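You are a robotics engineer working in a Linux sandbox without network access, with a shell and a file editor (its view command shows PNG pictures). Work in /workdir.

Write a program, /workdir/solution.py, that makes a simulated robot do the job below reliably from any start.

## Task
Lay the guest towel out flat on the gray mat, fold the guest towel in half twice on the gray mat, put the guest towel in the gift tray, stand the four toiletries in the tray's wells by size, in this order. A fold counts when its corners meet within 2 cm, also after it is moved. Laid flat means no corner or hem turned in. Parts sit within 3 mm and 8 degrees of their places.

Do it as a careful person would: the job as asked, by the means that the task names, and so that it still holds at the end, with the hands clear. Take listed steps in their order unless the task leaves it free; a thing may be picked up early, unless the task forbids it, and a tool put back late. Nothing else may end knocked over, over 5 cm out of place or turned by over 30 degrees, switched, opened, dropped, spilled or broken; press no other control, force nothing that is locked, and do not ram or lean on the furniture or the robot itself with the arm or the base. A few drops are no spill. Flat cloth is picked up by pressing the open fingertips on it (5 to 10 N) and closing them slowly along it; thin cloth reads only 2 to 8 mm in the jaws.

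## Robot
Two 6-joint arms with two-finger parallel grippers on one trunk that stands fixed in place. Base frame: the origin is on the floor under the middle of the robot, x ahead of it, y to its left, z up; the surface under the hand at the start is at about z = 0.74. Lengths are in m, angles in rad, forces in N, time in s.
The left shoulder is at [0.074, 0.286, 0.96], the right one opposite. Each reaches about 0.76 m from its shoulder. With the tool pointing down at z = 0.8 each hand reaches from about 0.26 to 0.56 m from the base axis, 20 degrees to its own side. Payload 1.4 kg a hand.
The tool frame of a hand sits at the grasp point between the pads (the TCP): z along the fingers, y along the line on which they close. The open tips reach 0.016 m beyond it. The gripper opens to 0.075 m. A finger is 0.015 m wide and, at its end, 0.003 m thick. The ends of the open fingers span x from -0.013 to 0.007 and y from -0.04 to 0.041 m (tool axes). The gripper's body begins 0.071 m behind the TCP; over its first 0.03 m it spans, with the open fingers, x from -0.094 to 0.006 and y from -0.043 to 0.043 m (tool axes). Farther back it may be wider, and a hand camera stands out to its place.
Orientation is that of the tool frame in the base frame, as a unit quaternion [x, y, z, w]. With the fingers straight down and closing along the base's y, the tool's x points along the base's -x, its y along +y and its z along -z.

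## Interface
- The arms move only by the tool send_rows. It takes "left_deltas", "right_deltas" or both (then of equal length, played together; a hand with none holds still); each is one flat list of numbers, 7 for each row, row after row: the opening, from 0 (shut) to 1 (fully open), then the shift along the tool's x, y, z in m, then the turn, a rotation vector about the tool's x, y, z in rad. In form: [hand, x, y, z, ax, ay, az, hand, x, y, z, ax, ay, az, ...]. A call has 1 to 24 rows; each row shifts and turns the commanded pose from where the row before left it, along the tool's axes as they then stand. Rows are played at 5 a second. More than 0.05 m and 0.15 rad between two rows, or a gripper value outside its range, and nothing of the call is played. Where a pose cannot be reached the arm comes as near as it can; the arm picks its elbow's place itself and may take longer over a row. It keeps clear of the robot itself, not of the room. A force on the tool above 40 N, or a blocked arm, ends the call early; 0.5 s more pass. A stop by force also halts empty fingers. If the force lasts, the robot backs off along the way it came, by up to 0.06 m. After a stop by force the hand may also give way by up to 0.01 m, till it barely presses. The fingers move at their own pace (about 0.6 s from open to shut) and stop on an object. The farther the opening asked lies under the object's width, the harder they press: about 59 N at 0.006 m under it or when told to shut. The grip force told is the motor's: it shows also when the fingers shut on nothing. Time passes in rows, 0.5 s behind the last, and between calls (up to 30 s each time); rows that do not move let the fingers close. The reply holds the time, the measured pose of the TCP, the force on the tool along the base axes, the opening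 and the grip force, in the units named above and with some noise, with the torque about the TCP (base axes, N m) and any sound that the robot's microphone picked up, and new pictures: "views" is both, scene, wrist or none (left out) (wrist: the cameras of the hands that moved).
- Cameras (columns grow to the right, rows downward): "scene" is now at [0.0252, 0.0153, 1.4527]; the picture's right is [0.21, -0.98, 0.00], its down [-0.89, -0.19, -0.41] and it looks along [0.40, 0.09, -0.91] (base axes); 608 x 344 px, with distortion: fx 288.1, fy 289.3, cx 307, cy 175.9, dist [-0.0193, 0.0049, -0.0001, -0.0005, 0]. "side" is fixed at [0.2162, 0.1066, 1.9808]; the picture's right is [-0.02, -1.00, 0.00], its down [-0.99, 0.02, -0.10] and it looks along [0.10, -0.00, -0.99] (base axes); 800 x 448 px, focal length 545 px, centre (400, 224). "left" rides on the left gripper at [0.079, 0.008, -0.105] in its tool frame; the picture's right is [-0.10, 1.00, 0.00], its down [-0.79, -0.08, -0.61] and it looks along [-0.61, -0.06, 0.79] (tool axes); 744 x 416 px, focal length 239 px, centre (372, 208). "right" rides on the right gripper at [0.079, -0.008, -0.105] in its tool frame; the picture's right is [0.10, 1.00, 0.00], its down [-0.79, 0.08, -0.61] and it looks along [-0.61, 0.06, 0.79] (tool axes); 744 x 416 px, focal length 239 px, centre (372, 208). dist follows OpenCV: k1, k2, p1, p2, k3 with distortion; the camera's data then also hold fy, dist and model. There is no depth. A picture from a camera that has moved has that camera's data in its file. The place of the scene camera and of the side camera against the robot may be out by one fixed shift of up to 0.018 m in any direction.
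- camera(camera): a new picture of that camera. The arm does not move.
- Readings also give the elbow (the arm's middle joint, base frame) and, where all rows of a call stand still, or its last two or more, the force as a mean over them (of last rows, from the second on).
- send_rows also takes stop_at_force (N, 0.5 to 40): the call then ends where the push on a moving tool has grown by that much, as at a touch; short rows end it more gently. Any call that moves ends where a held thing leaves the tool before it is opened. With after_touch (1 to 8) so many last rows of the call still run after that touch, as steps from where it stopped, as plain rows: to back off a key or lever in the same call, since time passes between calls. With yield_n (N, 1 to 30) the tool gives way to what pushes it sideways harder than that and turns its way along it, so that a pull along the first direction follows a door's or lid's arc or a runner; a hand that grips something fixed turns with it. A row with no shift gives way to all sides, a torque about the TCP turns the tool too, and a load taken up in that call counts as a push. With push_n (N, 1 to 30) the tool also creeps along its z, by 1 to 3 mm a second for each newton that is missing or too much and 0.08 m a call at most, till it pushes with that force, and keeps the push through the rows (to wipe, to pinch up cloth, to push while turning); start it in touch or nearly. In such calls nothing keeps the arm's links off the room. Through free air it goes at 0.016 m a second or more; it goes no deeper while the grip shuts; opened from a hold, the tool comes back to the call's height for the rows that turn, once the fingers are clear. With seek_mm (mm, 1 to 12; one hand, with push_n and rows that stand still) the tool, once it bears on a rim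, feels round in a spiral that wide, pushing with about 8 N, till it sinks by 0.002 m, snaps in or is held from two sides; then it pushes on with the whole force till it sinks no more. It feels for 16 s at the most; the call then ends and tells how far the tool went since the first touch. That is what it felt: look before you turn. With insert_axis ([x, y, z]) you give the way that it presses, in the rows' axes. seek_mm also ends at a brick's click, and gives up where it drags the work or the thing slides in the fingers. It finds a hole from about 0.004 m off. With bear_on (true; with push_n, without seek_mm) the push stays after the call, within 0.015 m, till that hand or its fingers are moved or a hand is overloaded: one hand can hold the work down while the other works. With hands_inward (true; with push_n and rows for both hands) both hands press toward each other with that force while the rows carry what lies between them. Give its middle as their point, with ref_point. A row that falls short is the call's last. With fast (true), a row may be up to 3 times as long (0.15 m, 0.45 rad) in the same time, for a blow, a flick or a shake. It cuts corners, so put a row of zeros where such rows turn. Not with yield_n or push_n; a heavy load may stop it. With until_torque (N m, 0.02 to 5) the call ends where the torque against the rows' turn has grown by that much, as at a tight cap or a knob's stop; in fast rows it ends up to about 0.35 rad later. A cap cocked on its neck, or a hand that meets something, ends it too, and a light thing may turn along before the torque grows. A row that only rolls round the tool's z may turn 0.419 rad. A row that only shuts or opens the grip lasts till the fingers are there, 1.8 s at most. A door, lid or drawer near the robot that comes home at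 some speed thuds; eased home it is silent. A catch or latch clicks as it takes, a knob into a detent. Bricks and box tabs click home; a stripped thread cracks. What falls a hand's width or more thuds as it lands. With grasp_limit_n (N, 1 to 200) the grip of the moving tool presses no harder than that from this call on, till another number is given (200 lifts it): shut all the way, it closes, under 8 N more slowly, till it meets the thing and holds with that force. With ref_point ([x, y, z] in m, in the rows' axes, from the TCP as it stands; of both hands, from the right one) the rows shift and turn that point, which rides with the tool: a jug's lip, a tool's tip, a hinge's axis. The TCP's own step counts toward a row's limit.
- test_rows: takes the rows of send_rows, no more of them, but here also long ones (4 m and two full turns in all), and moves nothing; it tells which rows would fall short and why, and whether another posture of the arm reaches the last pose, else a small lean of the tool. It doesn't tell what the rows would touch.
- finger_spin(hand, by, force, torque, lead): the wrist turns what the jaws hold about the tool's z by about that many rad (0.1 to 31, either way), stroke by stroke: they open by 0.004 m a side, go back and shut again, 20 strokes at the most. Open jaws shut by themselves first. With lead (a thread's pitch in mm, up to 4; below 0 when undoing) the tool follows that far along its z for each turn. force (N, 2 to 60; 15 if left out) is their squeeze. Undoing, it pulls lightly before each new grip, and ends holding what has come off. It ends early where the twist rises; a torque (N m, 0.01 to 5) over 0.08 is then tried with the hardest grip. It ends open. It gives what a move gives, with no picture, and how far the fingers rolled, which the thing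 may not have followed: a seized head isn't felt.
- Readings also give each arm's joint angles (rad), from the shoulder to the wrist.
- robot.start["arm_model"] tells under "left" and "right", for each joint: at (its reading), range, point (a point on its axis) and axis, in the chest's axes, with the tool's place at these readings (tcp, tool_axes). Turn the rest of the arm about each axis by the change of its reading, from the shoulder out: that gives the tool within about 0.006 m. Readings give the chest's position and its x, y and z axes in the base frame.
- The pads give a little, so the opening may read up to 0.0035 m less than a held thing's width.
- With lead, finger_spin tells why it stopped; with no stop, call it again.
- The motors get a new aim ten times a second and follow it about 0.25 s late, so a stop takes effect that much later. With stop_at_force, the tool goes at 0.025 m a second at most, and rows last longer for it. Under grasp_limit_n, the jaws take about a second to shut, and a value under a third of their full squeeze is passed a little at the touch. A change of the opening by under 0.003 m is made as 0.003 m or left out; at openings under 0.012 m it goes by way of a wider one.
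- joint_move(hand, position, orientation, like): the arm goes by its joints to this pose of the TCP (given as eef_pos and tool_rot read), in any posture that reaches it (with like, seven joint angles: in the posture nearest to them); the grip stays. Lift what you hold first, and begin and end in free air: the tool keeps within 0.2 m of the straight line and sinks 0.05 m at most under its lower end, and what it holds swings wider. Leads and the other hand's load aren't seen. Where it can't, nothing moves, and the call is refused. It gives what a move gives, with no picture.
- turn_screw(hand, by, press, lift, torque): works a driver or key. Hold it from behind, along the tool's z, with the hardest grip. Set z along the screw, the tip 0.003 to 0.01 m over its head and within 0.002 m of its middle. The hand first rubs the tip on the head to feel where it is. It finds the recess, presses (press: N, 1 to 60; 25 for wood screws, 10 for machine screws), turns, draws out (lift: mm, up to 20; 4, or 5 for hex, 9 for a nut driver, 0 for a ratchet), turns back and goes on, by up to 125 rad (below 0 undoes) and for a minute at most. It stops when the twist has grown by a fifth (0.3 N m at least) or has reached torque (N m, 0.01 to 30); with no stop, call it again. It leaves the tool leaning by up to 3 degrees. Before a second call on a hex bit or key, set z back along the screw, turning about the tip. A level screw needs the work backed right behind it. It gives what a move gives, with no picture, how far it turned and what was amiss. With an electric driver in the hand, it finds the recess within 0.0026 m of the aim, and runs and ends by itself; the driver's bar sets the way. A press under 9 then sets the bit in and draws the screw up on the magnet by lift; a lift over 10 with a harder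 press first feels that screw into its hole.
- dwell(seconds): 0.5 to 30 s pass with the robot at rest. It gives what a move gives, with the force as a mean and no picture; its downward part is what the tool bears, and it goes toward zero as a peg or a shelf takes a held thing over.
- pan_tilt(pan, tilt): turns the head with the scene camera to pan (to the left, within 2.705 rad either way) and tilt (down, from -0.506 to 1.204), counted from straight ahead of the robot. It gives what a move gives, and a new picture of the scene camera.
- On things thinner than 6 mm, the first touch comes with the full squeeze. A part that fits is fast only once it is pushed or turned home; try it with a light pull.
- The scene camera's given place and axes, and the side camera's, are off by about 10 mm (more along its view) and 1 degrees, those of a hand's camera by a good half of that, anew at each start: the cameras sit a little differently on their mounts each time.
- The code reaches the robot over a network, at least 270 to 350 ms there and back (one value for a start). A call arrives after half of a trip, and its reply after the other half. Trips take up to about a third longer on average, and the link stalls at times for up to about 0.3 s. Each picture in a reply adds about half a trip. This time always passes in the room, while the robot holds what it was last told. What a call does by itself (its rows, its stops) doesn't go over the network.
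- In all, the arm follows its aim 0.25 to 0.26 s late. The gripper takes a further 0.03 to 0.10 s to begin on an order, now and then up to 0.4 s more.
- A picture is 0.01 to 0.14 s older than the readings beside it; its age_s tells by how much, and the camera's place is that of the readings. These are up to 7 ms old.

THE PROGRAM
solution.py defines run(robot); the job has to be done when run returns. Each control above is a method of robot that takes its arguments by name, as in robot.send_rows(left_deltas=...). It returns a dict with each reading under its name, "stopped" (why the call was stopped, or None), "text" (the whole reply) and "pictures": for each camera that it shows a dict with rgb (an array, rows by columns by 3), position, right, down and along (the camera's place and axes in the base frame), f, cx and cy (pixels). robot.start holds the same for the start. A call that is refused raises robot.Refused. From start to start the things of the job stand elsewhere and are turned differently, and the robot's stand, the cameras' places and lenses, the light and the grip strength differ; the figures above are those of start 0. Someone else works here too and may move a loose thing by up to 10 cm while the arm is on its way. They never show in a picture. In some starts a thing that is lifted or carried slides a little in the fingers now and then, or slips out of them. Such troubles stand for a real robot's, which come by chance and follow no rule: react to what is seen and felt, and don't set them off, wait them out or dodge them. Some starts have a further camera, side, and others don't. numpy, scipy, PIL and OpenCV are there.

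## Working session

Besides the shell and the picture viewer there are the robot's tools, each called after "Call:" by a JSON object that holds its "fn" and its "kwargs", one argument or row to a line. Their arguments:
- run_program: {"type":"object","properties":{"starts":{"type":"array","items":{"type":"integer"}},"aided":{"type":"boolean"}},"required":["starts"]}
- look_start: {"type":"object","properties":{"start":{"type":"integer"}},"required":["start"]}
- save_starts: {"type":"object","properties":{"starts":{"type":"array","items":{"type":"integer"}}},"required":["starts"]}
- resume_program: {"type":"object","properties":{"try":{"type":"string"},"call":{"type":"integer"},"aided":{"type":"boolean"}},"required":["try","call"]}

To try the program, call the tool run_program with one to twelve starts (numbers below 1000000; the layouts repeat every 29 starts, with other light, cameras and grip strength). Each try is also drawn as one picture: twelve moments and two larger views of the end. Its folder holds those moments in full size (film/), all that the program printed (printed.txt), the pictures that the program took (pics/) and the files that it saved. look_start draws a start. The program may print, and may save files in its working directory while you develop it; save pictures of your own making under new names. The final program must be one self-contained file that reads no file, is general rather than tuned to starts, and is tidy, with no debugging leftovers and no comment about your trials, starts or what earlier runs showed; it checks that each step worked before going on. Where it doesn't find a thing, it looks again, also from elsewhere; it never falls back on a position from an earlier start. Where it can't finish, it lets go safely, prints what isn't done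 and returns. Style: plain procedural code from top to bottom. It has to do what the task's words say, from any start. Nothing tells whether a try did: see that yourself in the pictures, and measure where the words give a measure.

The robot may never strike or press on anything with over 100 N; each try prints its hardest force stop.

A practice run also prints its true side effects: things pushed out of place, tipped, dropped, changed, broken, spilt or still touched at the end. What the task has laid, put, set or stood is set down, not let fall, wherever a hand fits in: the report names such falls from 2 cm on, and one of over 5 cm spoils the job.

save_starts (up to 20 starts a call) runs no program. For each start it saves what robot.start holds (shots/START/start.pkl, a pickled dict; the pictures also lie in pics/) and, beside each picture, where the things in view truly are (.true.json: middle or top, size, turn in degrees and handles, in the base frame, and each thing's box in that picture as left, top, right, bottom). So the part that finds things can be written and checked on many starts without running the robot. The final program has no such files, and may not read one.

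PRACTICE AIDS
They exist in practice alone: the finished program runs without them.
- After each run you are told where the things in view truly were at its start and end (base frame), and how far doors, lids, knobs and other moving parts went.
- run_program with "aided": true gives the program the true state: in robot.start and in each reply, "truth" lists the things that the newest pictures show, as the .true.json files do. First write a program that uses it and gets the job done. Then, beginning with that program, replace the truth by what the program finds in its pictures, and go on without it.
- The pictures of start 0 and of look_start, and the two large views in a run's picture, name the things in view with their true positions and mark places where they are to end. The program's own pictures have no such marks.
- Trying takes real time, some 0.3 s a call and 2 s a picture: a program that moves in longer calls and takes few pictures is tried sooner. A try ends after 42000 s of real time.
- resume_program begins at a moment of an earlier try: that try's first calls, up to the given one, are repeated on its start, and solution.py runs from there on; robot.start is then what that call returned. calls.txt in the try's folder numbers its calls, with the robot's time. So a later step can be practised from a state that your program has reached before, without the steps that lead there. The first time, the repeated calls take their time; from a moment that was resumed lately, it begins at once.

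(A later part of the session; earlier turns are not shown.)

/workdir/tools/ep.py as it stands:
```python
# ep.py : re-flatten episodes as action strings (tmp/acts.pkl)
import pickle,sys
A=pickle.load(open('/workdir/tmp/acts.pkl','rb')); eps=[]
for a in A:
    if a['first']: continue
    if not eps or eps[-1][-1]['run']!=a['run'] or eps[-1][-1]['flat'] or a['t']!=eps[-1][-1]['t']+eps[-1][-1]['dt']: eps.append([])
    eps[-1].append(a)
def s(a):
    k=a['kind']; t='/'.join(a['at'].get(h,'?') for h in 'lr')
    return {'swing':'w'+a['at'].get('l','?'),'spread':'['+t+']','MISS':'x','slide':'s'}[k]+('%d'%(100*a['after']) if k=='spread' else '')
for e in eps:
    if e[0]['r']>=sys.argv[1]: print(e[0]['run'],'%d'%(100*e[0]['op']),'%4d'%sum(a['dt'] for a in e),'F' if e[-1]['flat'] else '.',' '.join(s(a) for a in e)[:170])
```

```bash
cd /workdir; python tools/looks.py 036; python tools/acts.py 036 | cut -c1-250; python tools/ep.py 036
```

```text
1072
MISS                 n= 46 dt  31 flat  0   24>26 26>26 26>48 28>43 67>23 81>81 81>81 81>81 81>81 81>81 81>81 81>81 81>81 81>81 81>81 81>81 81>81 81>81 81>81 81>81 81>81 81>81 81>81 81>81 81>81 81>81 81>81 81>81 81>81 81>81 81>81 81>81 81>81 81>81 81
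first swing          n= 12 dt  38 flat  0   31>64 31>75 31>62 31>61 31>66 31>76 31>67 31>62 31>70 31>63 31>60 31>59
slide                n= 21 dt  17 flat  1   31>31 34>37 41>41 46>46 52>51 57>57 57>55 57>56 59>59 59>57 61>56 62>61 63>67 67>57 67>72 68>69 78>79 78>77 79>78 87>89 97>99
spread diag far      n=  8 dt  64 flat  0   39>41 45>42 46>50 46>57 52>51 57>62 57>67 69>61
spread diag near     n=  5 dt  56 flat  0   37>32 40>56 52>59 57>62 62>57
spread long far      n= 14 dt  55 flat  7   41>99 42>81 56>100 56>77 59>100 59>99 60>99 62>100 69>99 70>98 77>100 83>86 87>78 94>100
spread long near     n= 34 dt  55 flat 12   41>99 46>85 50>83 51>91 56>99 59>80 60>84 61>85 61>100 62>79 62>100 64>78 66>85 70>82 72>100 75>85 76>86 77>78 78>79 79>81 81>95 84>99 85>100 85>100 86>88 86>100 91>97 95>94 98>97 99>99 99>98 99>100 99>100 
spread multi far     n=  4 dt  58 flat  1   38>34 38>39 39>71 44>99
spread multi near    n=  5 dt  59 flat  1   37>68 40>37 49>52 50>60 57>100
spread none far      n=  1 dt 117 flat  0   53>31
spread none near     n=  1 dt  54 flat  0   52>57
spread one far       n=  4 dt  54 flat  1   41>52 52>51 52>70 78>99
spread one near      n= 12 dt  55 flat  6   55>78 78>87 78>78 80>99 81>100 82>87 85>98 85>87 87>100 89>98 97>99 99>100
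swing 0 corners      n= 11 dt  45 flat  0   23>26 26>28 27>39 28>53 28>33 28>28 30>41 30>33 31>52 32>38 33>59
swing 1 corners      n=  5 dt  43 flat  0   33>57 39>59 46>39 51>62 71>51
swing 2 corners      n= 11 dt  42 flat  0   23>50 31>52 33>46 38>46 43>69 51>44 51>40 51>52 51>38 52>46 53>38
swing 3 corners      n=  1 dt  42 flat  0   28>45
swing 4 corners      n=  8 dt  45 flat  0   26>41 26>28 27>52 27>40 27>30 27>49 28>46 28>28
4524 51  110 F wBA [C/BA]99
4554 52  350 F wBA [D/A]85 [D/-]87 [C/B]78 [C/-]78 s s [D/-]99
4615 51  147 F wBA [D/B]56 [C/B]100
4615 23  132 F w- wBACD [C/B]99
4615 28  207 F wCBA [A/C]42 [B/C]81 [B/-]100
4615 27  192 F wACBD [D/B]59 s [D/A]100
4615 28  266 . wCABD [A/C]50 [B/C]83 [A/D]86 [A/D]88
4650 28  190 F x wBA [C/A]61 [D/A]100
4650 26  613 F wCDBA w- w- [-/-]31 wCD [B/D]51 wC [A/C]57 s [B/D]62 [A/D]100
4650 26  387 . w- wACDB w- wA [C/A]67 s s [-/B]78 [C/B]79
4682 27  494 F wACBD [-/BC]37 [A/C]32 w- wDC [A/C]57 s [A/D]77 [A/D]78 s [B/C]100
4713 53  458 F wCD [-/DC]34 s [A/DC]68 s [B/C]99 [B/C]98 [B/C]97 [B/-]99 [B/-]100
4713 24  183 . x x x
4713 33  366 F wBD s wD [B/D]41 s [A/D]99 [A/D]100 [A/D]100
4743 81   88 . x x x
4743 81   81 . x x x
4743 81   85 . x x x
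4743 81   88 . x x x
4743 81   90 . x x x
4743 81   84 . x x x
4743 81   85 . x x x
4743 81   90 . x x x
4743 81   84 . x x x
4743 81   84 . x x x
4743 81   87 . x x x
4743 81   84 . x x x
4743 81   83 . x x x
4743 81   56 . x x
4776 27  162 . wACDB w- [B/-]52 s
4839 27  150 F w- wC [B/C]99
4871 51  148 F wBA [-/-]57 [CD/A]100
4871 27  451 F wDABC [-/DC]52 [B/-]51 wCD [A/DC]39 [A/DC]71 wA [D/A]91 [D/A]97
4871 97   17 F s
4871 31  158 F w- [A/-]70 [B/C]98
4871 30  300 F w- w- s [A/C]62 s s [A/D]99 [A/D]100
```

```bash
cd /workdir; for r in runs/036*; do echo "$r $(grep -E '^  #' $r/log.txt | tail -1 | cut -c1-40) $(stat -c %y $r/log.txt | cut -c1-19)"; done; sed -i 's/^for /cfg=""\nfor /' tools/ops.py; python tools/ops.py 036 | cut -c1-200
```

```text
runs/036_start4524   #286 t=None real=2339 camera {'camera' 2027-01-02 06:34:04
runs/036_start4554   #387 t=1029.1 real=2988 send_rows {'ri 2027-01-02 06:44:15
runs/036_start4585   #254 t=677.0 real=2113 send_rows {'rig 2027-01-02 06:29:42
runs/036_start4615   #756 t=None real=5836 camera {'camera' 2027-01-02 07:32:22
runs/036_start4650   #732 t=None real=6089 camera {'camera' 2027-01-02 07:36:38
runs/036_start4682   #444 t=1166.0 real=3470 send_rows {'ri 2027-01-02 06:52:58
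runs/036_start4713   #767 t=2017.0 real=5827 send_rows {'ri 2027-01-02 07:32:01
runs/036_start4743   #787 t=1900.6 real=2404 send_rows {'ri 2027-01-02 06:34:33
runs/036_start4776   #222 t=551.9 real=1992 send_rows {'lef 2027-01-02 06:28:13
runs/036_start4809   #183 t=491.2 real=1213 send_rows {'rig 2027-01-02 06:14:35
runs/036_start4839   #376 t=1024.8 real=2672 pan_tilt {'pan 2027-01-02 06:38:57
runs/036_start4871   #777 t=1941.4 real=6062 send_rows {'le 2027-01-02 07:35:31
start4524    281 fold1 stays(-1.7 +1.6) moves(-0.1 +0.0) top 2.1 w4.8 w3.6
    297 fold1 stays(-1.7 +1.7) moves(-0.1 -0.0) top 2.1
    466 fold1 stays(-0.7 +0.4) moves(+0.2 +0.8) top 2.6 w2.7 w3.2
    481 fold1 stays(-0.7 +0.5) moves(+0.2 +0.8) top 2.7
    532 fold2      al -0.9 -0.7 -0.9  ac +0.1 +0.4 -0.4  z [2.7 1.1 0.5 0. ] gap 0.2 span 0.9 top 4.1 w12.2 cant0.70
    586 after tray al +0.1 -0.1 +0.7  ac -0.3 +0.1 +0.8  z [2.2 0.8 0.3 0. ] gap -0.8 span 1.2 top 5.2 w19.5 cant0.76
    601 after nudge al +0.1 -0.1 +0.8  ac -0.3 -0.0 +0.8  z [2.1 0.6 0.1 0. ] gap -0.9 span 1.3 top 5.4
start4554    222 fold1 stays(-2.7 -0.1) moves(+0.1 +1.2) top 3.0 w5.1 w4.4
    236 fold1 stays(-1.9 +0.0) moves(+0.2 +1.2) top 2.3
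    646 fold1 stays(-1.8 +0.4) moves(+0.4 -0.1) top 2.3 w4.8 w2.7
    660 fold1 stays(-1.5 +0.5) moves(+0.4 +0.0) top 2.3
    705 fold2      al -1.0 -1.0 -1.3  ac +0.7 +0.9 +0.9  z [3.  1.4 0.9 0. ] gap 0.3 span 1.6 top 3.9 w12.9 cant0.80
    758 after tray al -0.1 -0.4 -0.4  ac -0.1 +0.6 +1.4  z [3.5 1.7 0.  0. ] gap 0.1 span 1.5 top 5.2 w20.4 cant0.71
    774 after nudge al +0.0 -0.2 -0.5  ac -0.3 -0.4 +1.1  z [2.7 1.1 0.2 0. ] gap 0.3 span 1.5 top 5.4
start4585    365 fold1 stays(-1.0 +0.2) moves(+0.1 +0.5) top 2.5 w2.9 w4.0
    379 fold1 stays(-0.9 +0.2) moves(+0.1 +0.5) top 2.4
    434 fold2      al -1.2 -1.1 -1.1  ac +0.4 +1.3 +0.8  z [3.1 1.2 0.6 0. ] gap -0.1 span 1.7 top 4.2 w7.2 cant0.85
    488 after tray al +0.4 +0.1 +0.7  ac -0.7 -0.9 +0.1  z [2.1 1.1 0.4 0. ] gap -0.6 span 1.1 top 5.8 w19.0 cant0.72
    504 after nudge al +0.3 -0.0 +0.7  ac -0.6 -0.7 +0.6  z [2.1 1.  0.4 0. ] gap -0.8 span 1.5 top 5.4
start4615    210 fold1 stays(-1.9 -0.1) moves(+1.0 -0.2) top 3.5 w2.9 w2.7
    416 fold1 stays(-0.8 +0.1) moves(+0.1 -0.4) top 2.4 w4.0 w4.8
    430 fold1 stays(-0.7 +0.2) moves(+0.1 -0.4) top 2.5
    481 fold2      al -1.4 -0.9 -1.0  ac +0.6 -0.9 -0.6  z [2.3 1.  0.6 0. ] gap 0.1 span 1.6 top 4.4 w12.6 cant0.56
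    508 after slide al +0.0 +1.2 +0.7  ac -1.6 -0.5 -0.7  z [2.2 0.8 0.5 0. ] gap 0.5 span 1.7 top 4.4
    533 fold2      al -1.5 -4.4 -2.2  ac -1.4 -1.5 -1.8  z [8.8 7.7 5.6 0. ] gap -2.2 span 4.6 top 5.9
    533 fold1 stays(+2.0 +0.4) moves(-1.7 +1.5) top 5.9
    714 fold1 stays(-0.9 -0.9) moves(+0.8 -0.9) top 2.3 w5.7 w5.0
    728 fold1 stays(-1.0 -0.8) moves(+0.8 -0.9) top 2.1
    777 fold2      al -0.9 -0.7 -1.3  ac -0.6 -0.2 +0.4  z [3.1 1.6 1.1 0. ] gap 0.6 span 1.3 top 3.9 w12.6 cant0.70
    804 after slide al +0.6 +0.2 -0.4  ac -0.6 -0.6 -1.3  z [3.  1.4 1.  0. ] gap 0.6 span 1.3 top 4.0
    829 fold2      al +0.8 +0.9 -1.6  ac -14.1 -14.3 -14.9  z [2.3 1.3 0.7 0. ] gap 2.5 span 14.9 top 5.2
    1093 fold1 stays(-0.9 -0.4) moves(+0.5 -1.1) top 2.2 w3.2 w6.3
    1107 fold1 stays(-0.8 -0.4) moves(+0.5 -1.3) top 2.1
    1154 fold2      al -1.1 -0.6 -0.8  ac -1.0 -1.0 +0.2  z [1.9 1.1 0.5 0. ] gap 0.2 span 1.5 top 4.0 w12.4 cant0.85
    1181 after slide al +1.3 +1.0 -0.3  ac -0.5 -0.2 -0.8  z [1.8 1.  0.5 0. ] gap 1.3 span 1.6 top 4.0
    1204 fold2      al +1.5 +1.8 -0.9  ac -0.7 -0.6 -0.5  z [1.8 1.  0.5 0. ] gap 2.7 span 2.7 top 4.0
    1223 after stroke al +1.5 +1.8 -0.9  ac -0.7 -0.6 -0.5  z [1.8 1.  0.5 0. ] gap 2.7 span 2.7 top 4.0
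    1470 fold1 stays(-1.0 -1.2) moves(+1.3 -0.3) top 2.9 w3.8 w5.0
    1483 fold1 stays(-0.5 -0.9) moves(+1.4 -0.3) top 2.1
    1532 fold2      al -1.3 +0.3 -0.9  ac -0.8 +0.7 +1.1  z [2.1 1.2 0.6 0. ] gap 1.3 span 2.2 top 5.0 w14.9 cant0.65
    1560 after slide al +1.4 -0.9 -0.8  ac -0.7 -0.1 -1.3  z [2.1 1.2 0.6 0. ] gap -0.0 span 2.4 top 4.6
    1605 after tray al +1.0 -0.1 -0.3  ac +2.0 +0.4 +0.7  z [3.6 2.8 2.3 0. ] gap 0.1 span 2.2 top 6.0 w19.5 cant0.75
    1620 after nudge al +0.8 -0.4 -0.7  ac +2.0 +0.2 +0.3  z [3.3 2.  2.  0. ] gap 0.3 span 2.3 top 5.5
start4650    227 fold1 stays(-1.9 -0.6) moves(+0.7 -0.6) top 2.1 w6.7 w4.0
    240 fold1 stays(-1.5 -0.5) moves(+0.7 -0.6) top 2.0
    292 fold2      al +0.1 -0.8 -1.5  ac -1.1 -1.9 -1.3  z [0.9 0.6 0.8 0. ] gap 0.7 span 2.0 top 4.2 w12.7 cant0.90
    314 after stroke al +1.0 +0.4 -0.4  ac -1.0 -2.2 -1.8  z [0.8 0.5 0.7 0. ] gap 0.8 span 2.2 top 4.2
    342 after slide al +0.5 +1.9 +1.5  ac +1.0 +0.8 -0.1  z [0.9 0.6 0.7 0. ] gap 0.4 span 2.1 top 4.1
    363 fold2      al +0.3 +2.0 +1.0  ac +0.9 +1.0 +0.6  z [1.  0.4 0.7 0. ] gap 0.9 span 2.2 top 4.1
    392 fold2      al +0.8 +3.1 +0.8  ac +0.4 +0.3 -0.2  z [0.7 0.6 0.6 0. ] gap 2.3 span 3.1 top 4.0
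    MISS w6.3
    664 fold1 stays(-0.5 -0.5) moves(+0.8 +0.9) top 2.3 w5.0 w4.3
    678 fold1 stays(-0.5 -0.6) moves(+0.7 +0.9) top 2.3
    726 fold2      al -2.2 -1.2 -2.0  ac -0.3 +0.4 -0.4  z [3.3 1.8 0.6 0. ] gap 0.7 span 2.2 top 4.0 w16.0 cant0.85
    748 after stroke al -0.2 -0.4 -1.6  ac +0.2 +1.5 -0.2  z [5.5 3.1 0.6 0. ] gap 1.2 span 2.1 top 5.7
    1419 fold1 stays(-1.3 -0.9) moves(+0.7 +0.3) top 3.0 w3.5 w4.0
    1466 fold2      al -1.2 -0.9 -1.4  ac -0.9 -0.3 -0.8  z [2.5 1.3 0.9 0. ] gap 0.5 span 1.6 top 4.3 w12.7 cant0.85
    1494 after slide al +1.0 +0.4 +0.9  ac -0.8 -0.7 -1.0  z [2.5 1.4 1.1 0. ] gap -0.5 span 1.3 top 4.3
    1516 fold2      al -0.5 -3.3 -2.1  ac +0.2 +0.3 +1.6  z [7.1 5.9 5.4 0. ] gap -1.2 span 3.3 top 4.4
    1516 fold1 stays(+0.5 +0.1) moves(-0.3 -1.6) top 4.4
start4682    210 fold1 stays(-1.0 -0.6) moves(+0.3 -0.7) top 2.1 w4.9 w3.9
    223 fold1 stays(-1.0 -0.6) moves(+0.4 -0.7) top 2.1
    272 fold2      al -4.3 -3.6 -3.8  ac -2.1 +0.5 +1.1  z [3.5 1.7 0.6 0. ] gap 0.2 span 4.7 top 5.3 w16.4 cant0.70
    820 fold1 stays(-0.9 +0.3) moves(+0.2 -1.0) top 2.2 w2.7 w3.6
    834 fold1 stays(-0.8 +0.3) moves(+0.2 -1.0) top 2.2
    887 fold2      al -1.3 -1.1 -1.3  ac +0.1 +0.3 +1.0  z [3.4 2.3 0.7 0. ] gap 0.1 span 1.6 top 3.8 w13.0 cant0.85
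    939 after tray al +0.7 +0.1 -0.2  ac -0.8 -0.6 -0.2  z [1.8 1.4 0.5 0. ] gap 0.3 span 1.1 top 5.0 w19.0 cant0.71
start4713    356 fold1 stays(-1.9 +0.3) moves(+0.4 -0.5) top 2.6 w3.7 w4.9
    370 fold1 stays(-1.9 +0.3) moves(+0.3 -0.5) top 2.6
    892 fold1 stays(-1.3 +0.3) moves(+0.3 +0.0) top 2.3 w4.9 w6.8
    906 fold1 stays(-1.3 +0.2) moves(+0.4 +0.1) top 2.3
    958 fold2      al -0.8 -1.4 -1.7  ac -0.4 -0.1 -0.3  z [2.2 1.3 0.6 0. ] gap 0.3 span 1.7 top 3.8 w11.7 cant0.70
    980 after stroke al -0.7 -0.4 -0.5  ac -0.4 +0.2 +0.1  z [3.6 2.2 0.6 0. ] gap 0.1 span 0.8 top 3.9
    1005 after slide al -0.6 -0.8 -0.7  ac -0.4 -0.4 -0.4  z [2.2 1.4 0.6 0. ] gap -0.1 span 0.9 top 3.7
    MISS w18.5 w0.2 w0.0 w0.0
    MISS w0.0 w0.0 w0.0
    MISS w4.4
    1677 fold1 stays(-0.9 -1.2) moves(+0.1 +0.2) top 2.6 w5.1 w4.3
    1691 fold1 stays(-0.9 -1.1) moves(+0.1 +0.2) top 2.2
    1743 fold2      al -1.0 -0.6 -0.7  ac -0.7 -0.1 -0.3  z [2.5 1.6 1.3 0. ] gap 0.1 span 1.3 top 4.1 w11.6 cant0.75
    1796 after tray al +1.4 +0.8 +1.5  ac -0.0 -0.1 +0.8  z [1.3 1.2 0.5 0. ] gap -0.7 span 1.7 top 5.1 w18.2 cant0.72
    1812 after nudge al +1.4 +0.9 +1.6  ac -0.1 -0.2 +0.7  z [1.3 1.1 0.4 0. ] gap -0.7 span 1.8 top 5.1
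start4743    167 fold1 stays(-1.2 -0.1) moves(+0.3 -0.4) top 2.2 w4.3 w3.1
    184 fold1 stays(-1.3 -0.0) moves(+0.2 -0.4) top 2.2
    232 fold2      al -1.3 -0.6 -0.6  ac -0.4 -0.2 -0.0  z [1.8 1.1 0.6 0. ] gap 0.0 span 1.4 top 3.8 w12.0 cant0.80
    259 after slide al +0.8 +0.2 +0.1  ac -1.1 -0.5 -0.6  z [1.8 1.  0.6 0. ] gap 0.1 span 1.4 top 3.7
    302 fold2      al +16.3 +22.9 -1.7  ac -3.8 +32.3 +33.7  z [0.4 0.5 0.  0. ] gap 24.6 span 41.5 top -70.4
    322 fold1 stays(-4.6 -36.4) moves(+3.6 -33.5) top -70.4
    MISS
    MISS
    MISS
    MISS
    MISS
    MISS
    MISS
    MISS
    MISS
    MISS
    MISS
    MISS
    MISS
    MISS
    MISS
    MISS
    MISS
    MISS
    MISS
    MISS
    MISS
    MISS
    MISS
    MISS
    MISS
    MISS
    MISS
    MISS
    MISS
    MISS
    MISS
    MISS
    MISS
    MISS
    MISS
    MISS
    MISS
    MISS
    MISS
    MISS
    MISS
    MISS
start4776    251 fold1 stays(-0.8 -0.6) moves(+0.4 -0.3) top 2.0 w4.2 w3.0
    264 fold1 stays(-0.6 -0.8) moves(+0.4 -0.3) top 2.0
    312 fold2      al -1.8 -0.6 -0.9  ac -1.4 +0.3 +0.6  z [1.7 1.2 0.7 0. ] gap 0.3 span 2.3 top 4.2 w15.0 cant0.55
    335 after stroke al -1.6 -0.5 -0.8  ac -1.4 +0.3 +0.6  z [1.6 1.2 0.7 0. ] gap 0.3 span 2.1 top 4.2
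start4809    189 fold1 stays(-1.6 -0.1) moves(+1.2 -0.4) top 2.3 w3.9 w3.4
    202 fold1 stays(-1.4 -0.1) moves(+1.3 -0.5) top 2.2
    251 fold2      al -0.0 -0.4 -1.2  ac -0.6 -0.5 -0.0  z [1.8 1.2 0.6 0. ] gap 0.8 span 1.3 top 3.9 w12.3 cant0.85
    305 after tray al +1.0 +1.3 +0.6  ac -0.1 -0.6 -0.8  z [1.7 1.2 0.6 0. ] gap 0.7 span 1.4 top 5.9 w19.9 cant0.72
start4839    230 fold1 stays(-1.4 -1.2) moves(+0.5 -1.2) top 2.3 w3.4 w3.8
    244 fold1 stays(-1.3 -1.2) moves(+0.5 -1.1) top 2.2
    296 fold2      al -1.6 -1.2 -1.5  ac +0.2 -0.6 +0.5  z [3.  0.9 0.6 0. ] gap 0.2 span 1.6 top 5.2 w16.4 cant0.95
    318 after stroke al -0.9 -0.0 -1.0  ac -1.1 -1.4 -0.7  z [2.7 0.9 0.6 0. ] gap 1.0 span 1.4 top 5.0
    318 fold1 stays(-0.8 +1.2) moves(+0.3 -0.2) top 5.0
    517 fold1 stays(-1.1 +0.1) moves(+0.3 +0.3) top 2.4 w4.8 w3.6
    531 fold1 stays(-1.0 +0.1) moves(+0.4 +0.2) top 2.4
    583 fold2      al -1.0 -0.7 -0.9  ac +0.3 -0.0 -0.3  z [2.4 1.  0.5 0. ] gap 0.2 span 1.0 top 3.9 w12.4 cant0.95
    610 after slide al +0.1 +0.3 +0.4  ac -1.1 -0.8 -0.9  z [2.2 1.1 0.6 0. ] gap -0.1 span 1.1 top 3.8
    655 after tray al +0.5 +0.6 -0.4  ac -0.1 +0.3 +0.7  z [2.  1.  0.5 0. ] gap 1.0 span 1.2 top 5.7 w20.2 cant0.76
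start4871    215 fold1 stays(-1.5 -0.1) moves(+1.5 +1.1) top 3.0 w4.8 w3.8
    229 fold1 stays(-1.3 -0.2) moves(+1.6 +1.1) top 2.9
    432 fold1 stays(-1.9 +0.0) moves(+0.7 +0.8) top 2.6 w3.2 w4.5
    445 fold1 stays(-1.2 -0.2) moves(+0.6 +0.9) top 2.4
    493 fold2      al -1.6 -0.2 -0.8  ac -0.4 +1.3 +0.5  z [2.8 1.1 0.5 0. ] gap 0.5 span 2.1 top 3.7 w7.0 cant0.75
    512 after stroke al -1.3 -0.0 -0.5  ac -0.4 +1.2 +0.4  z [2.4 1.1 0.5 0. ] gap 0.5 span 2.1 top 3.6
    1032 fold1 stays(-1.8 -0.7) moves(+1.4 -0.0) top 2.5 w2.6 w3.5
    1045 fold1 stays(-1.6 -0.7) moves(+1.4 +0.0) top 2.3
    1094 fold2      al -0.7 +0.3 -1.1  ac -1.0 -0.4 -0.3  z [1.8 1.  0.6 0. ] gap 1.4 span 1.4 top 3.8 w13.4 cant0.75
    1120 after slide al +1.2 -0.1 +0.4  ac -0.3 +0.4 -0.9  z [1.8 1.  0.6 0. ] gap -0.5 span 1.5 top 3.7
    1143 fold2      al +1.3 +0.6 -2.0  ac +0.8 -1.8 -5.2  z [2.  1.  0.6 0. ] gap 2.6 span 6.9 top 2.8
    1143 fold1 stays(+2.5 +1.1) moves(+5.4 +1.6) top 2.8
    1352 fold1 stays(-1.3 -0.3) moves(+0.8 -0.7) top 2.7 w5.1 w4.2
    1365 fold1 stays(-0.9 -0.4) moves(+0.8 -0.6) top 2.6
    1414 fold2      al -1.1 -0.6 -1.2  ac -0.8 -0.3 -0.5  z [3.  2.1 1.  0. ] gap 0.6 span 1.4 top 3.8 w12.8 cant0.76
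    1440 after slide al +1.1 +0.3 +0.4  ac -0.5 -0.3 -0.6  z [2.1 2.  0.8 0. ] gap -0.1 span 1.3 top 3.7
    1463 fold2      al +1.6 +0.5 -2.3  ac -0.6 -2.2 -4.2  z [1.9 1.4 0.8 0. ] gap 2.7 span 5.3 top 3.2
    1463 fold1 stays(+1.8 +0.6) moves(+4.3 +2.0) top 3.2
    1813 fold1 stays(-1.5 +0.2) moves(+0.9 -0.5) top 2.5 w4.2 w4.8
    1826 fold1 stays(-1.4 +0.2) moves(+1.0 -0.4) top 2.4
    1873 fold2      al -1.2 -0.4 -1.2  ac +0.2 +1.1 +1.4  z [3.  1.2 1.7 0. ] gap 0.8 span 1.9 top 4.4 w12.2 cant0.75
    1891 after stroke al -0.8 +0.0 -0.9  ac +0.0 +1.0 +1.3  z [2.6 1.2 1.6 0. ] gap 0.9 span 1.6 top 4.4
    1918 after slide al +0.2 -1.1 -1.2  ac -0.7 -0.4 -1.4  z [2.5 1.3 1.6 0. ] gap 0.1 span 1.8 top 4.6
```

```bash
cd /workdir; wc -l src/*.py; cat tools/build.sh; for s in 4615 4650 4871 4743; do echo == $s; grep -vE '^  #' runs/036_start$s/log.txt | grep -nE 'ready|stop|take|handy|push|STATE' | head -24; done
```

```text
   140 src/a_base.py
   121 src/b_move.py
   229 src/c_see.py
   147 src/d_survey.py
    76 src/dev.py
    87 src/e_tray.py
   155 src/f_hand.py
   214 src/g_towel.py
   642 src/h_cloth.py
   252 src/i_fold.py
   139 src/j_things.py
   340 src/k_wells.py
   190 src/l_main.py
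    80 src/x10.py
    23 src/x11.py
    65 src/x12.py
    52 src/x13.py
    49 src/x14.py
    58 src/x15.py
   100 src/x16.py
    36 src/x17.py
    28 src/x18.py
    40 src/x19.py
   107 src/x2.py
    28 src/x20.py
    28 src/x21.py
    20 src/x22.py
    63 src/x3.py
    69 src/x4.py
    21 src/x5.py
    33 src/x6.py
    37 src/x7.py
    13 src/x8.py
    25 src/x9.py
    25 src/xp.py
  3732 total
#!/bin/bash
cd /workdir; cat $(for n in "$@"; do echo src/$n.py; done) > solution.py; python -m py_compile solution.py && wc -l solution.py
== 4615
83:[206] STATE halved
89:[214] STATE askew
169:[412] STATE halved
197:[478] STATE folded
205:[485] STATE ready
210:[489] handy (np.float64(1.2718965164778848), array([ 0.3651,  0.2688, -3.6152]))
220:[530] STATE folded
223:[533] STATE halved
226:[533] STATE askew
292:[710] STATE halved
318:[774] STATE folded
327:[781] STATE ready
332:[784] handy (np.float64(1.2776916446454267), array([ 0.3651,  0.2688, -3.6152]))
342:[825] STATE folded
353:[832] STATE askew
453:[1090] STATE halved
479:[1151] STATE folded
487:[1158] STATE ready
492:[1162] handy (np.float64(1.2570367149316393), array([ 0.3651,  0.2988, -3.6152]))
502:[1201] STATE folded
521:[1227] STATE askew
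556:[1349] push [0.4264 0.2769] [-0.1  -0.05]
611:[1466] STATE halved
637:[1529] STATE folded
== 4650
79:[223] STATE halved
107:[288] STATE folded
126:[319] STATE ready
131:[322] handy (np.float64(1.3844662636385225), array([ 0.3957,  0.3534, -3.6185]))
141:[360] STATE folded
149:[366] STATE ready
157:[388] STATE folded
166:[395] STATE ready
174:[417] STATE folded
268:[660] STATE halved
294:[723] STATE folded
312:[752] STATE askew
434:[1218] push [0.3935 0.384 ] [-0.075 -0.075]
514:[1415] STATE halved
538:[1463] STATE folded
546:[1470] STATE ready
551:[1474] handy (np.float64(1.3851394650121014), array([ 0.3657,  0.3536, -3.6185]))
561:[1513] STATE folded
564:[1516] STATE halved
567:[1516] STATE askew
627:[1748] push [0.4336 0.3957] [-0.125 -0.1  ]
633:[1765] push [0.3358 0.3048] [-0.05 -0.  ]
679:[1903] STATE anyhow
== 4871
76:[212] STATE halved
86:[233] STATE askew
165:[428] STATE halved
193:[490] STATE folded
214:[516] STATE askew
352:[970] STATE unhandy
356:[970] uneven [0.5988 0.3469 0.6737 0.5642 0.    ] 0.9508494144812775 unhandy 0 0 0.033
358:[970] push [0.4466 0.3973] [0.04 0.  ]
362:[987] uneven [0.3779 0.2582 0.7331 0.721  0.    ] 0.9705591291439911 unhandy 0 0 0.018
391:[1028] STATE halved
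419:[1091] STATE folded
428:[1098] STATE ready
433:[1101] handy (np.float64(1.4466480811866944), array([ 0.365 ,  0.3273, -3.6124]))
443:[1140] STATE folded
446:[1143] STATE halved
449:[1143] STATE askew
536:[1348] STATE halved
564:[1411] STATE folded
572:[1418] STATE ready
577:[1421] handy (np.float64(1.4469343486691775), array([ 0.365 ,  0.3273, -3.6124]))
587:[1461] STATE folded
590:[1463] STATE halved
593:[1463] STATE askew
614:[1549] push [0.4526 0.4693] [0.04 0.06]
== 4743
60:[164] STATE halved
86:[229] STATE folded
94:[236] STATE ready
99:[239] handy (np.float64(1.9093903674444608), array([ 0.3653,  0.2667, -3.6155]))
109:[278] STATE folded
112:[302] STATE halved
115:[322] STATE askew
298:[1599] STATE anyhow
344:[1901] STATE anyhow
```

```bash
cd /workdir; cat src/i_fold.py
```

```text
# ---------------------------------------------------------------- folding

POISE, MEET, FOUR_LAYERS = 0.028, 0.0185, 0.0125
STRIP_HALF, PACKET_HALF = np.array([0.185, 0.062]), np.array([0.101, 0.07])


def turned_over(grip, corner, outward, inset, flap):
    """The grip as it lays its edge, turned over, on a corner that lies below; so much cloth unrolls from the fingers."""
    end = landing(corner - outward * inset, -grip["inward"], -grip["side"], flap, grip["layers"], MAT_TOP + LAYER * grip["layers"])
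    return {**end, "corner": corner, "outward": outward, "tilt": grip["tilt"], "jaw": grip["jaw"] + 0.015}


def follow_edge(hand, end):
    """Shift an edge's place with the hem below it, as the slanted hand's camera has just seen that."""
    corner = edge_near(seen(hand), end["corner"], -end["inward"], end["outward"], MAT_TOP + 0.003)
    log("edge", end["corner"], corner, fingertip(hand))
    tw("hover")
    if corner is not None:
        end.update(spot=end["spot"] + corner - end["corner"], corner=corner)


def follow_corner(hand, end, limit):
    """Shift an edge's place with the corner below it, as the hand's camera has just seen that."""
    level = end["floor"] + 0.5 * (end["floor"] - MAT_TOP) - 0.002
    corner = corner_near(seen(hand), end["corner"], -end["inward"], end["outward"], level)
    log("far", hand, end["corner"], corner, (fingertip(hand)[:2] - (end["corner"] if corner is None else corner)) @ end["inward"], fingertip(hand)[2] - MAT_TOP)
    if corner is not None and length(corner - end["corner"]) < limit:
        end.update(spot=end["spot"] + corner - end["corner"], corner=corner)


def follow_hem(ends, hands, limit, gap):
    """Let these hands follow their corners, and keep the two places a gap apart, so that the held hem isn't stretched."""
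    for hand in hands:
        follow_corner(hand, ends[hand], limit)
    apart = ends["left"]["spot"] - ends["right"]["spot"]
    log("gap", length(apart) - gap)
    for hand, end in ends.items():
        end["spot"] = end["spot"] - SIDE[hand] * unit(apart) * (length(apart) - gap) / 2
    tw("hover")


def lay_on(ends, gap):
    """Line the held hem up with the corners below while the layers still slide on each other, then set it straight down."""
    follow_hem(ends, HANDS, 0.05, gap)
    for hand, end in ends.items():
        fit_turn(hand, end)
    for stop in ((0.034, 0.042, 0.3), (0.006, 0.058, 0.1)):
        if not carry({h: [hover(end, *stop)] * 3 for h, end in ends.items()}, 0.015, "wrist"):
            return False
        follow_hem(ends, HANDS, 0.018, gap)
    move({h: [clamp_step(end, 0.0, UP * POISE, 3)] for h, end in ends.items()})
    for k in range(3):
        goals = {h: clamp_step(end, 0.0, UP * POISE)[:2] for h, end in ends.items()}
        off = {h: goal for h, goal in goals.items() if not k or length(goal[0] - measured(h)[0]) > 0.003}
        if not off or not correct(off, "wrist"):
            break
        follow_hem(ends, off, 0.018, gap)
    set_down(ends, POISE, 0.035)
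    return True


def first_fold(rim):
    """Lift the near hem, which draws the far one within reach, and lay it on that."""
    near_left, near_right, _, _ = corners_of(rim)
    along = unit(near_left - near_right)
    ahead, grips, ends = -left_of(along), {}, {}

    def track_of(grip):
        return [hover(grip, *stop) for stop in ((0.0, 0.03, 0.3), (-0.02, 0.15, 0.2), (0.0, 0.11, 0.0), (0.04, 0.075, -0.3))]
    for hand, corner in (("right", near_right), ("left", near_left)):
        grips[hand] = clamp(corner - SIDE[hand] * along * INSET, ahead, -1, play=0.15)
        steady_tilt(hand, grips[hand], track_of)
    if not take(grips, rim):
        return False
    gap = length(fingertip("left") - fingertip("right")) - 0.007
    if not carry({h: track_of(grip) + track_of(grip)[-1:] for h, grip in grips.items()}, 0.025, "wrist"):
        return False
    for hand, grip in grips.items():
        outward, flap = SIDE[hand] * along, 0.029 + 0.009 * ramp(grip_width(hand), 0.0025, 0.0029)
        ends[hand] = turned_over(grip, grip["spot"] + ahead * 0.135 + outward * INSET, outward, INSET + SIDE[hand] * 0.004, flap)
    return lay_on(ends, gap)


def slant_for(hand, end, height, slope, most, jaw):
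    """The largest cant with which a hand can set an edge down and slip out from under it, and what it then lacks in reach or room."""
    cants = np.arange(most, 0.25, -0.05)
    tip, (yaw, _, tilt) = hover(end, 0.0, height, 0.0)
    axes = grip_axes(np.column_stack([np.full(len(cants), yaw), end["side"] * cants, np.full(len(cants), tilt)]))
    lack = sum(shortfall(hand, tip + at(-end["inward"], slope) * out, axes, jaw) for out in np.linspace(0, way_out(end, slope), 5))
    return cants[lack.argmin()], lack.min()


def second_fold(rim):
    """Lay the strip's left end on its right one. The fingers roll over with it, so that its two layers stay together."""
    near_moves, _, stays, moves = corners_of(rim)
    along = unit(stays - moves)
    grip = clamp(moves + unit(near_moves - moves) * 0.027, along, -1, 0.05, 2, play=0.15)
    radius, high = (length(stays - moves) - 0.09) / 2, LONG / 2 - 0.045

    def track_of(grip):
        arc = ((0.7, 0.4), (1.1, 0.2), (1.5, 0.0), (1.85, -0.2), (2.15, -0.35))
        return [hover(grip, 0.012, 0.035, 0.5)] + [hover(grip, radius * (1 - np.cos(a)), high * np.sin(a), cant) for a, cant in arc]
    log("fold2", steady_tilt("left", grip, track_of))
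    track = track_of(grip)
    if not take({"left": grip}, rim, 5.5) or not carry({"left": track + track[-1:]}, 0.025, "wrist"):
        return False
    end = turned_over(grip, stays, left_of(along), 0.036, 0.049)
    follow_corner("left", end, 0.08)
    end["turn"] = grip["turn"] * [1, 1, 0]
    cant = slant_for("left", end, 0.016, 0.15, 0.95, 0.028)[0]
    if not carry({"left": [hover(end, 0.025, 0.075, 0.45)] * 2}, 0.015, "wrist"):
        return False
    follow_corner("left", end, 0.03)
    if not carry({"left": [hover(end, 0.004, 0.045, cant)] * 2}, 0.015, "wrist"):
        return False
    follow_edge("left", end)
    cant = slant_for("left", end, 0.016, 0.15, cant, 0.028)[0]
    move({"left": [air_step("left", *hover(end, 0.0, 0.027, cant), rows=3)]})
    for k in range(3):
        goal = air_step("left", *hover(end, 0.0, 0.027, cant))[:2]
        if k and length(goal[0] - measured("left")[0]) < 0.003 or not correct({"left": goal}, "wrist"):
            break
        follow_edge("left", end)
    tw("held2")
    slip_out("left", end, 0.011, 0.15, 0.012)
    return True


# ---------------------------------------------------------------- carrying the folded towel

def packet_grip(make, pose, half, side, floor):
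    """A grip on the folded towel's open end; its frame's x runs to that end, and the corners lie to the left."""
    grip = make(from_frame(half - [0, 0.035], pose), -ray(pose[2]), side, 0.06, 4, play=0.1, floor=floor)
    if floor > MAT_TOP:
        grip["jaw"] = grip["depth"] + 0.008
    return {**grip, "pose": pose, "hang": 2 * half[0] - grip["depth"] - 0.01, "cant": 0.75}


def laying_packet(end):
    """The track that brushes the hanging packet down, and slants the fingers so that they can slip out."""
    hang, cant = end["hang"], end["cant"]
    return laying(end, hang, 0.01)[:2] + [hover(end, hang - 0.07, hang - 0.05, 0.7 * cant), hover(end, 0.0, 0.03, cant)]


def strain(hand, grip):
    """What a grip on all layers costs a hand: it holds them best upright, within easy reach."""
    out = grip["spot"] - arm_base(hand)
    return fit_turn(hand, grip) + 3 * abs(grip["turn"][1]) + 3 * max(length(out) - 0.42, 0) + 0.1 * abs(wrap(grip["yaw"] - heading(out)))


def landing_strain(hand, end):
    """Choose the hand's tilt and cant for laying the packet down and the slope at which it leaves; tells what they cost."""
    options = []
    for tilt in (0.0, 0.12, -0.12, 0.25, -0.25):
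        for slope in (0.45, 0.75, 1.1):
            cant, lack = slant_for(hand, {**end, "turn": (end["yaw"], tilt, 0.0)}, 0.02, slope, end["cant"], 0.036)
            options.append((4 * abs(tilt) + 6 * max(0.72 - cant, 0) + 0.6 * (slope - 0.45) + 10 * (lack > 0) + lack, tilt, cant, slope))
    cost, tilt, cant, slope = min(options)
    end.update(turn=np.array([end["yaw"], tilt, 0.0]), cant=cant, slope=slope)
    if cost < 12:
        cost += max(eased(hand, tip, wish, 0.008)[1] for tip, wish in laying_packet(end))
    return cost + 2 * max(length(end["spot"] - arm_base(hand)) - 0.42, 0)


def landings(half, goals, floor):
    """For each hand and each side of its jaws, the cheapest way to lay the packet down at one of the goals."""
    found = []
    for hand in HANDS:
        for side in (1, -1):
            ends = [packet_grip(landing, goal, half, side, floor) for goal in goals]
            costs = [landing_strain(hand, end) for end in ends]
            found.append((min(costs) + 0.8 * (side < 0), hand, ends[np.argmin(costs)]))
    log("landings", [(round(float(c), 2), h, e["side"], round(float(e["cant"]), 2), round(float(e["pose"][2]), 2)) for c, h, e in found])
    return sorted(found, key=lambda option: option[0])


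def plan_carry(pose, half, options):
    """The cheapest way from a pose to one of the landings: its cost, the hand, and the two grips."""
    plans = []
    for cost, hand, end in options:
        grip = packet_grip(clamp, pose, half, end["side"], ground(pose[:2]))
        plans.append((cost + strain(hand, grip), hand, grip, end))
    return min(plans, key=lambda plan: plan[0])


def tray_poses(half):
    """The two ways in which the folded towel can lie in the tray's compartment, with the spare length at its open end.

    They allow for the way it hangs aslant from a grip near its corners."""
    middle = from_frame(COMPARTMENT, state["tray"])
    lead = np.array([0.004 - np.clip(0.107 - half[0], 0, 0.015), -0.011])
    return [np.append(from_frame(lead, np.append(middle, lie)), lie + 0.05) for lie in state["tray"][2] + np.array([0.5, -0.5]) * np.pi]


def handy_pose(pose, half, options):
    """A pose on the mat, near this one, from which the folded towel goes best to one of the landings, and what that costs."""
    found = [(np.inf, pose)]
    for turned in -np.array([0.5, 0.65, 0.8, 1.0, 1.15]) * np.pi:
        goals = [np.append(spot, state["place"][2] + turned) for spot in from_frame(plan_grid(0.03, (0.08, -0.16), (0.18, 0.15)).reshape(-1, 2), state["place"])]
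        edges = np.array([from_frame(box_points([*-half, 0], [*half, 0], (5, 5, 1))[:, :2], goal) for goal in goals])
        free = (room_around(edges).min(1) > 0.035) & (box_distance(in_frame(edges, state["mat"]), MAT).max(1) < -0.01)
        for cost, hand, end in options[:2]:
            grips = [packet_grip(clamp, goal, half, end["side"], MAT_TOP) for goal in np.array(goals)[free]]
            prices = [3 * max(length(grip["spot"] - arm_base(hand)) - 0.4, 0) + 3 * max(0.3 - grip["spot"][0], 0) + length(grip["pose"][:2] - pose[:2])
                      + 0.1 * abs(wrap(grip["pose"][2] - pose[2])) for grip in grips]
            found += [(cost + prices[k] + strain(hand, grips[k]), grips[k]["pose"]) for k in np.argsort(prices)[:12:3]]
    log("handy", min(found, key=lambda option: option[0]))
    return min(found, key=lambda option: option[0])[::-1]


def follow_tray(end):
    """Shift a landing in the tray with the tray, if the head's picture shows that it has been moved."""
    before, tray = state["tray"], tray_near(without_load(look("scene")))
    log("tray now", None if tray is None else tray - before)
    if tray is not None and 0.015 < length(tray[:2] - before[:2]) < 0.13 and abs(wrap(tray[2] - before[2])) < 0.5:
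        note_tray(tray)
        turned = wrap(tray[2] - before[2])
        end.update(spot=from_frame(in_frame(end["spot"], before), tray), inward=ray(heading(end["inward"]) + turned), turn=end["turn"] + [turned, 0, 0])


def carry_packet(hand, grip, end):
    """Hang the folded towel up by its gripped end, and lay it down as the end grip tells; returns whether it got there.

    It isn't taken to the tray when a layer has left the jaws."""
    tw("nipped")
    hang, (top, wish) = end["hang"], laying_packet(end)[0]
    passed = np.linspace(grip["spot"] + grip["inward"] * 0.8 * hang, top[:2], 20)
    under = [solid[3] for solid in state["solids"].values() if box_distance(in_frame(passed, solid[0]), solid[1]).min() < 0.13]
    high = max(max(under + [MAT_TOP]) + hang + 0.04, top[2])
    stops = (0.005, 0.04, 0.6), (0.25 * hang, 0.7 * hang, 0.4), (0.7 * hang, hang + 0.02, 0.2), (0.8 * hang, high - grip["floor"], 0.0)
    if not carry({hand: [hover(grip, *stop) for stop in stops]}, 0.03):
        return False
    log("hanging", grip_width(hand))
    if end["floor"] > MAT_TOP and not holding(hand, FOUR_LAYERS):
        return False
    first, places = aimed_angles(hand), sweep(hand, aimed_tip(hand), at(top, high), 4)
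    if not carry({hand: [(place, first + (unwound(hand, top, wish) - first) * k / 4) for k, place in enumerate(places)]}, 0.04):
        return False
    if end["floor"] > MAT_TOP:
        follow_tray(end)
    track = laying_packet(end)
    if not carry({hand: track[:1] * 4}, 0.03, DEV_BOTH):
        return False
    tw("over4")
    if not carry({hand: track}, 0.022):
        return False
    settle({hand: air_step(hand, *track[-1])[:2]}, 0.004, 1)
    state["whole"], state["open"] = holding(hand, FOUR_LAYERS), heading(-end["inward"])
    slip_out(hand, end, 0.013, end["slope"], 0.02)
    return True
```

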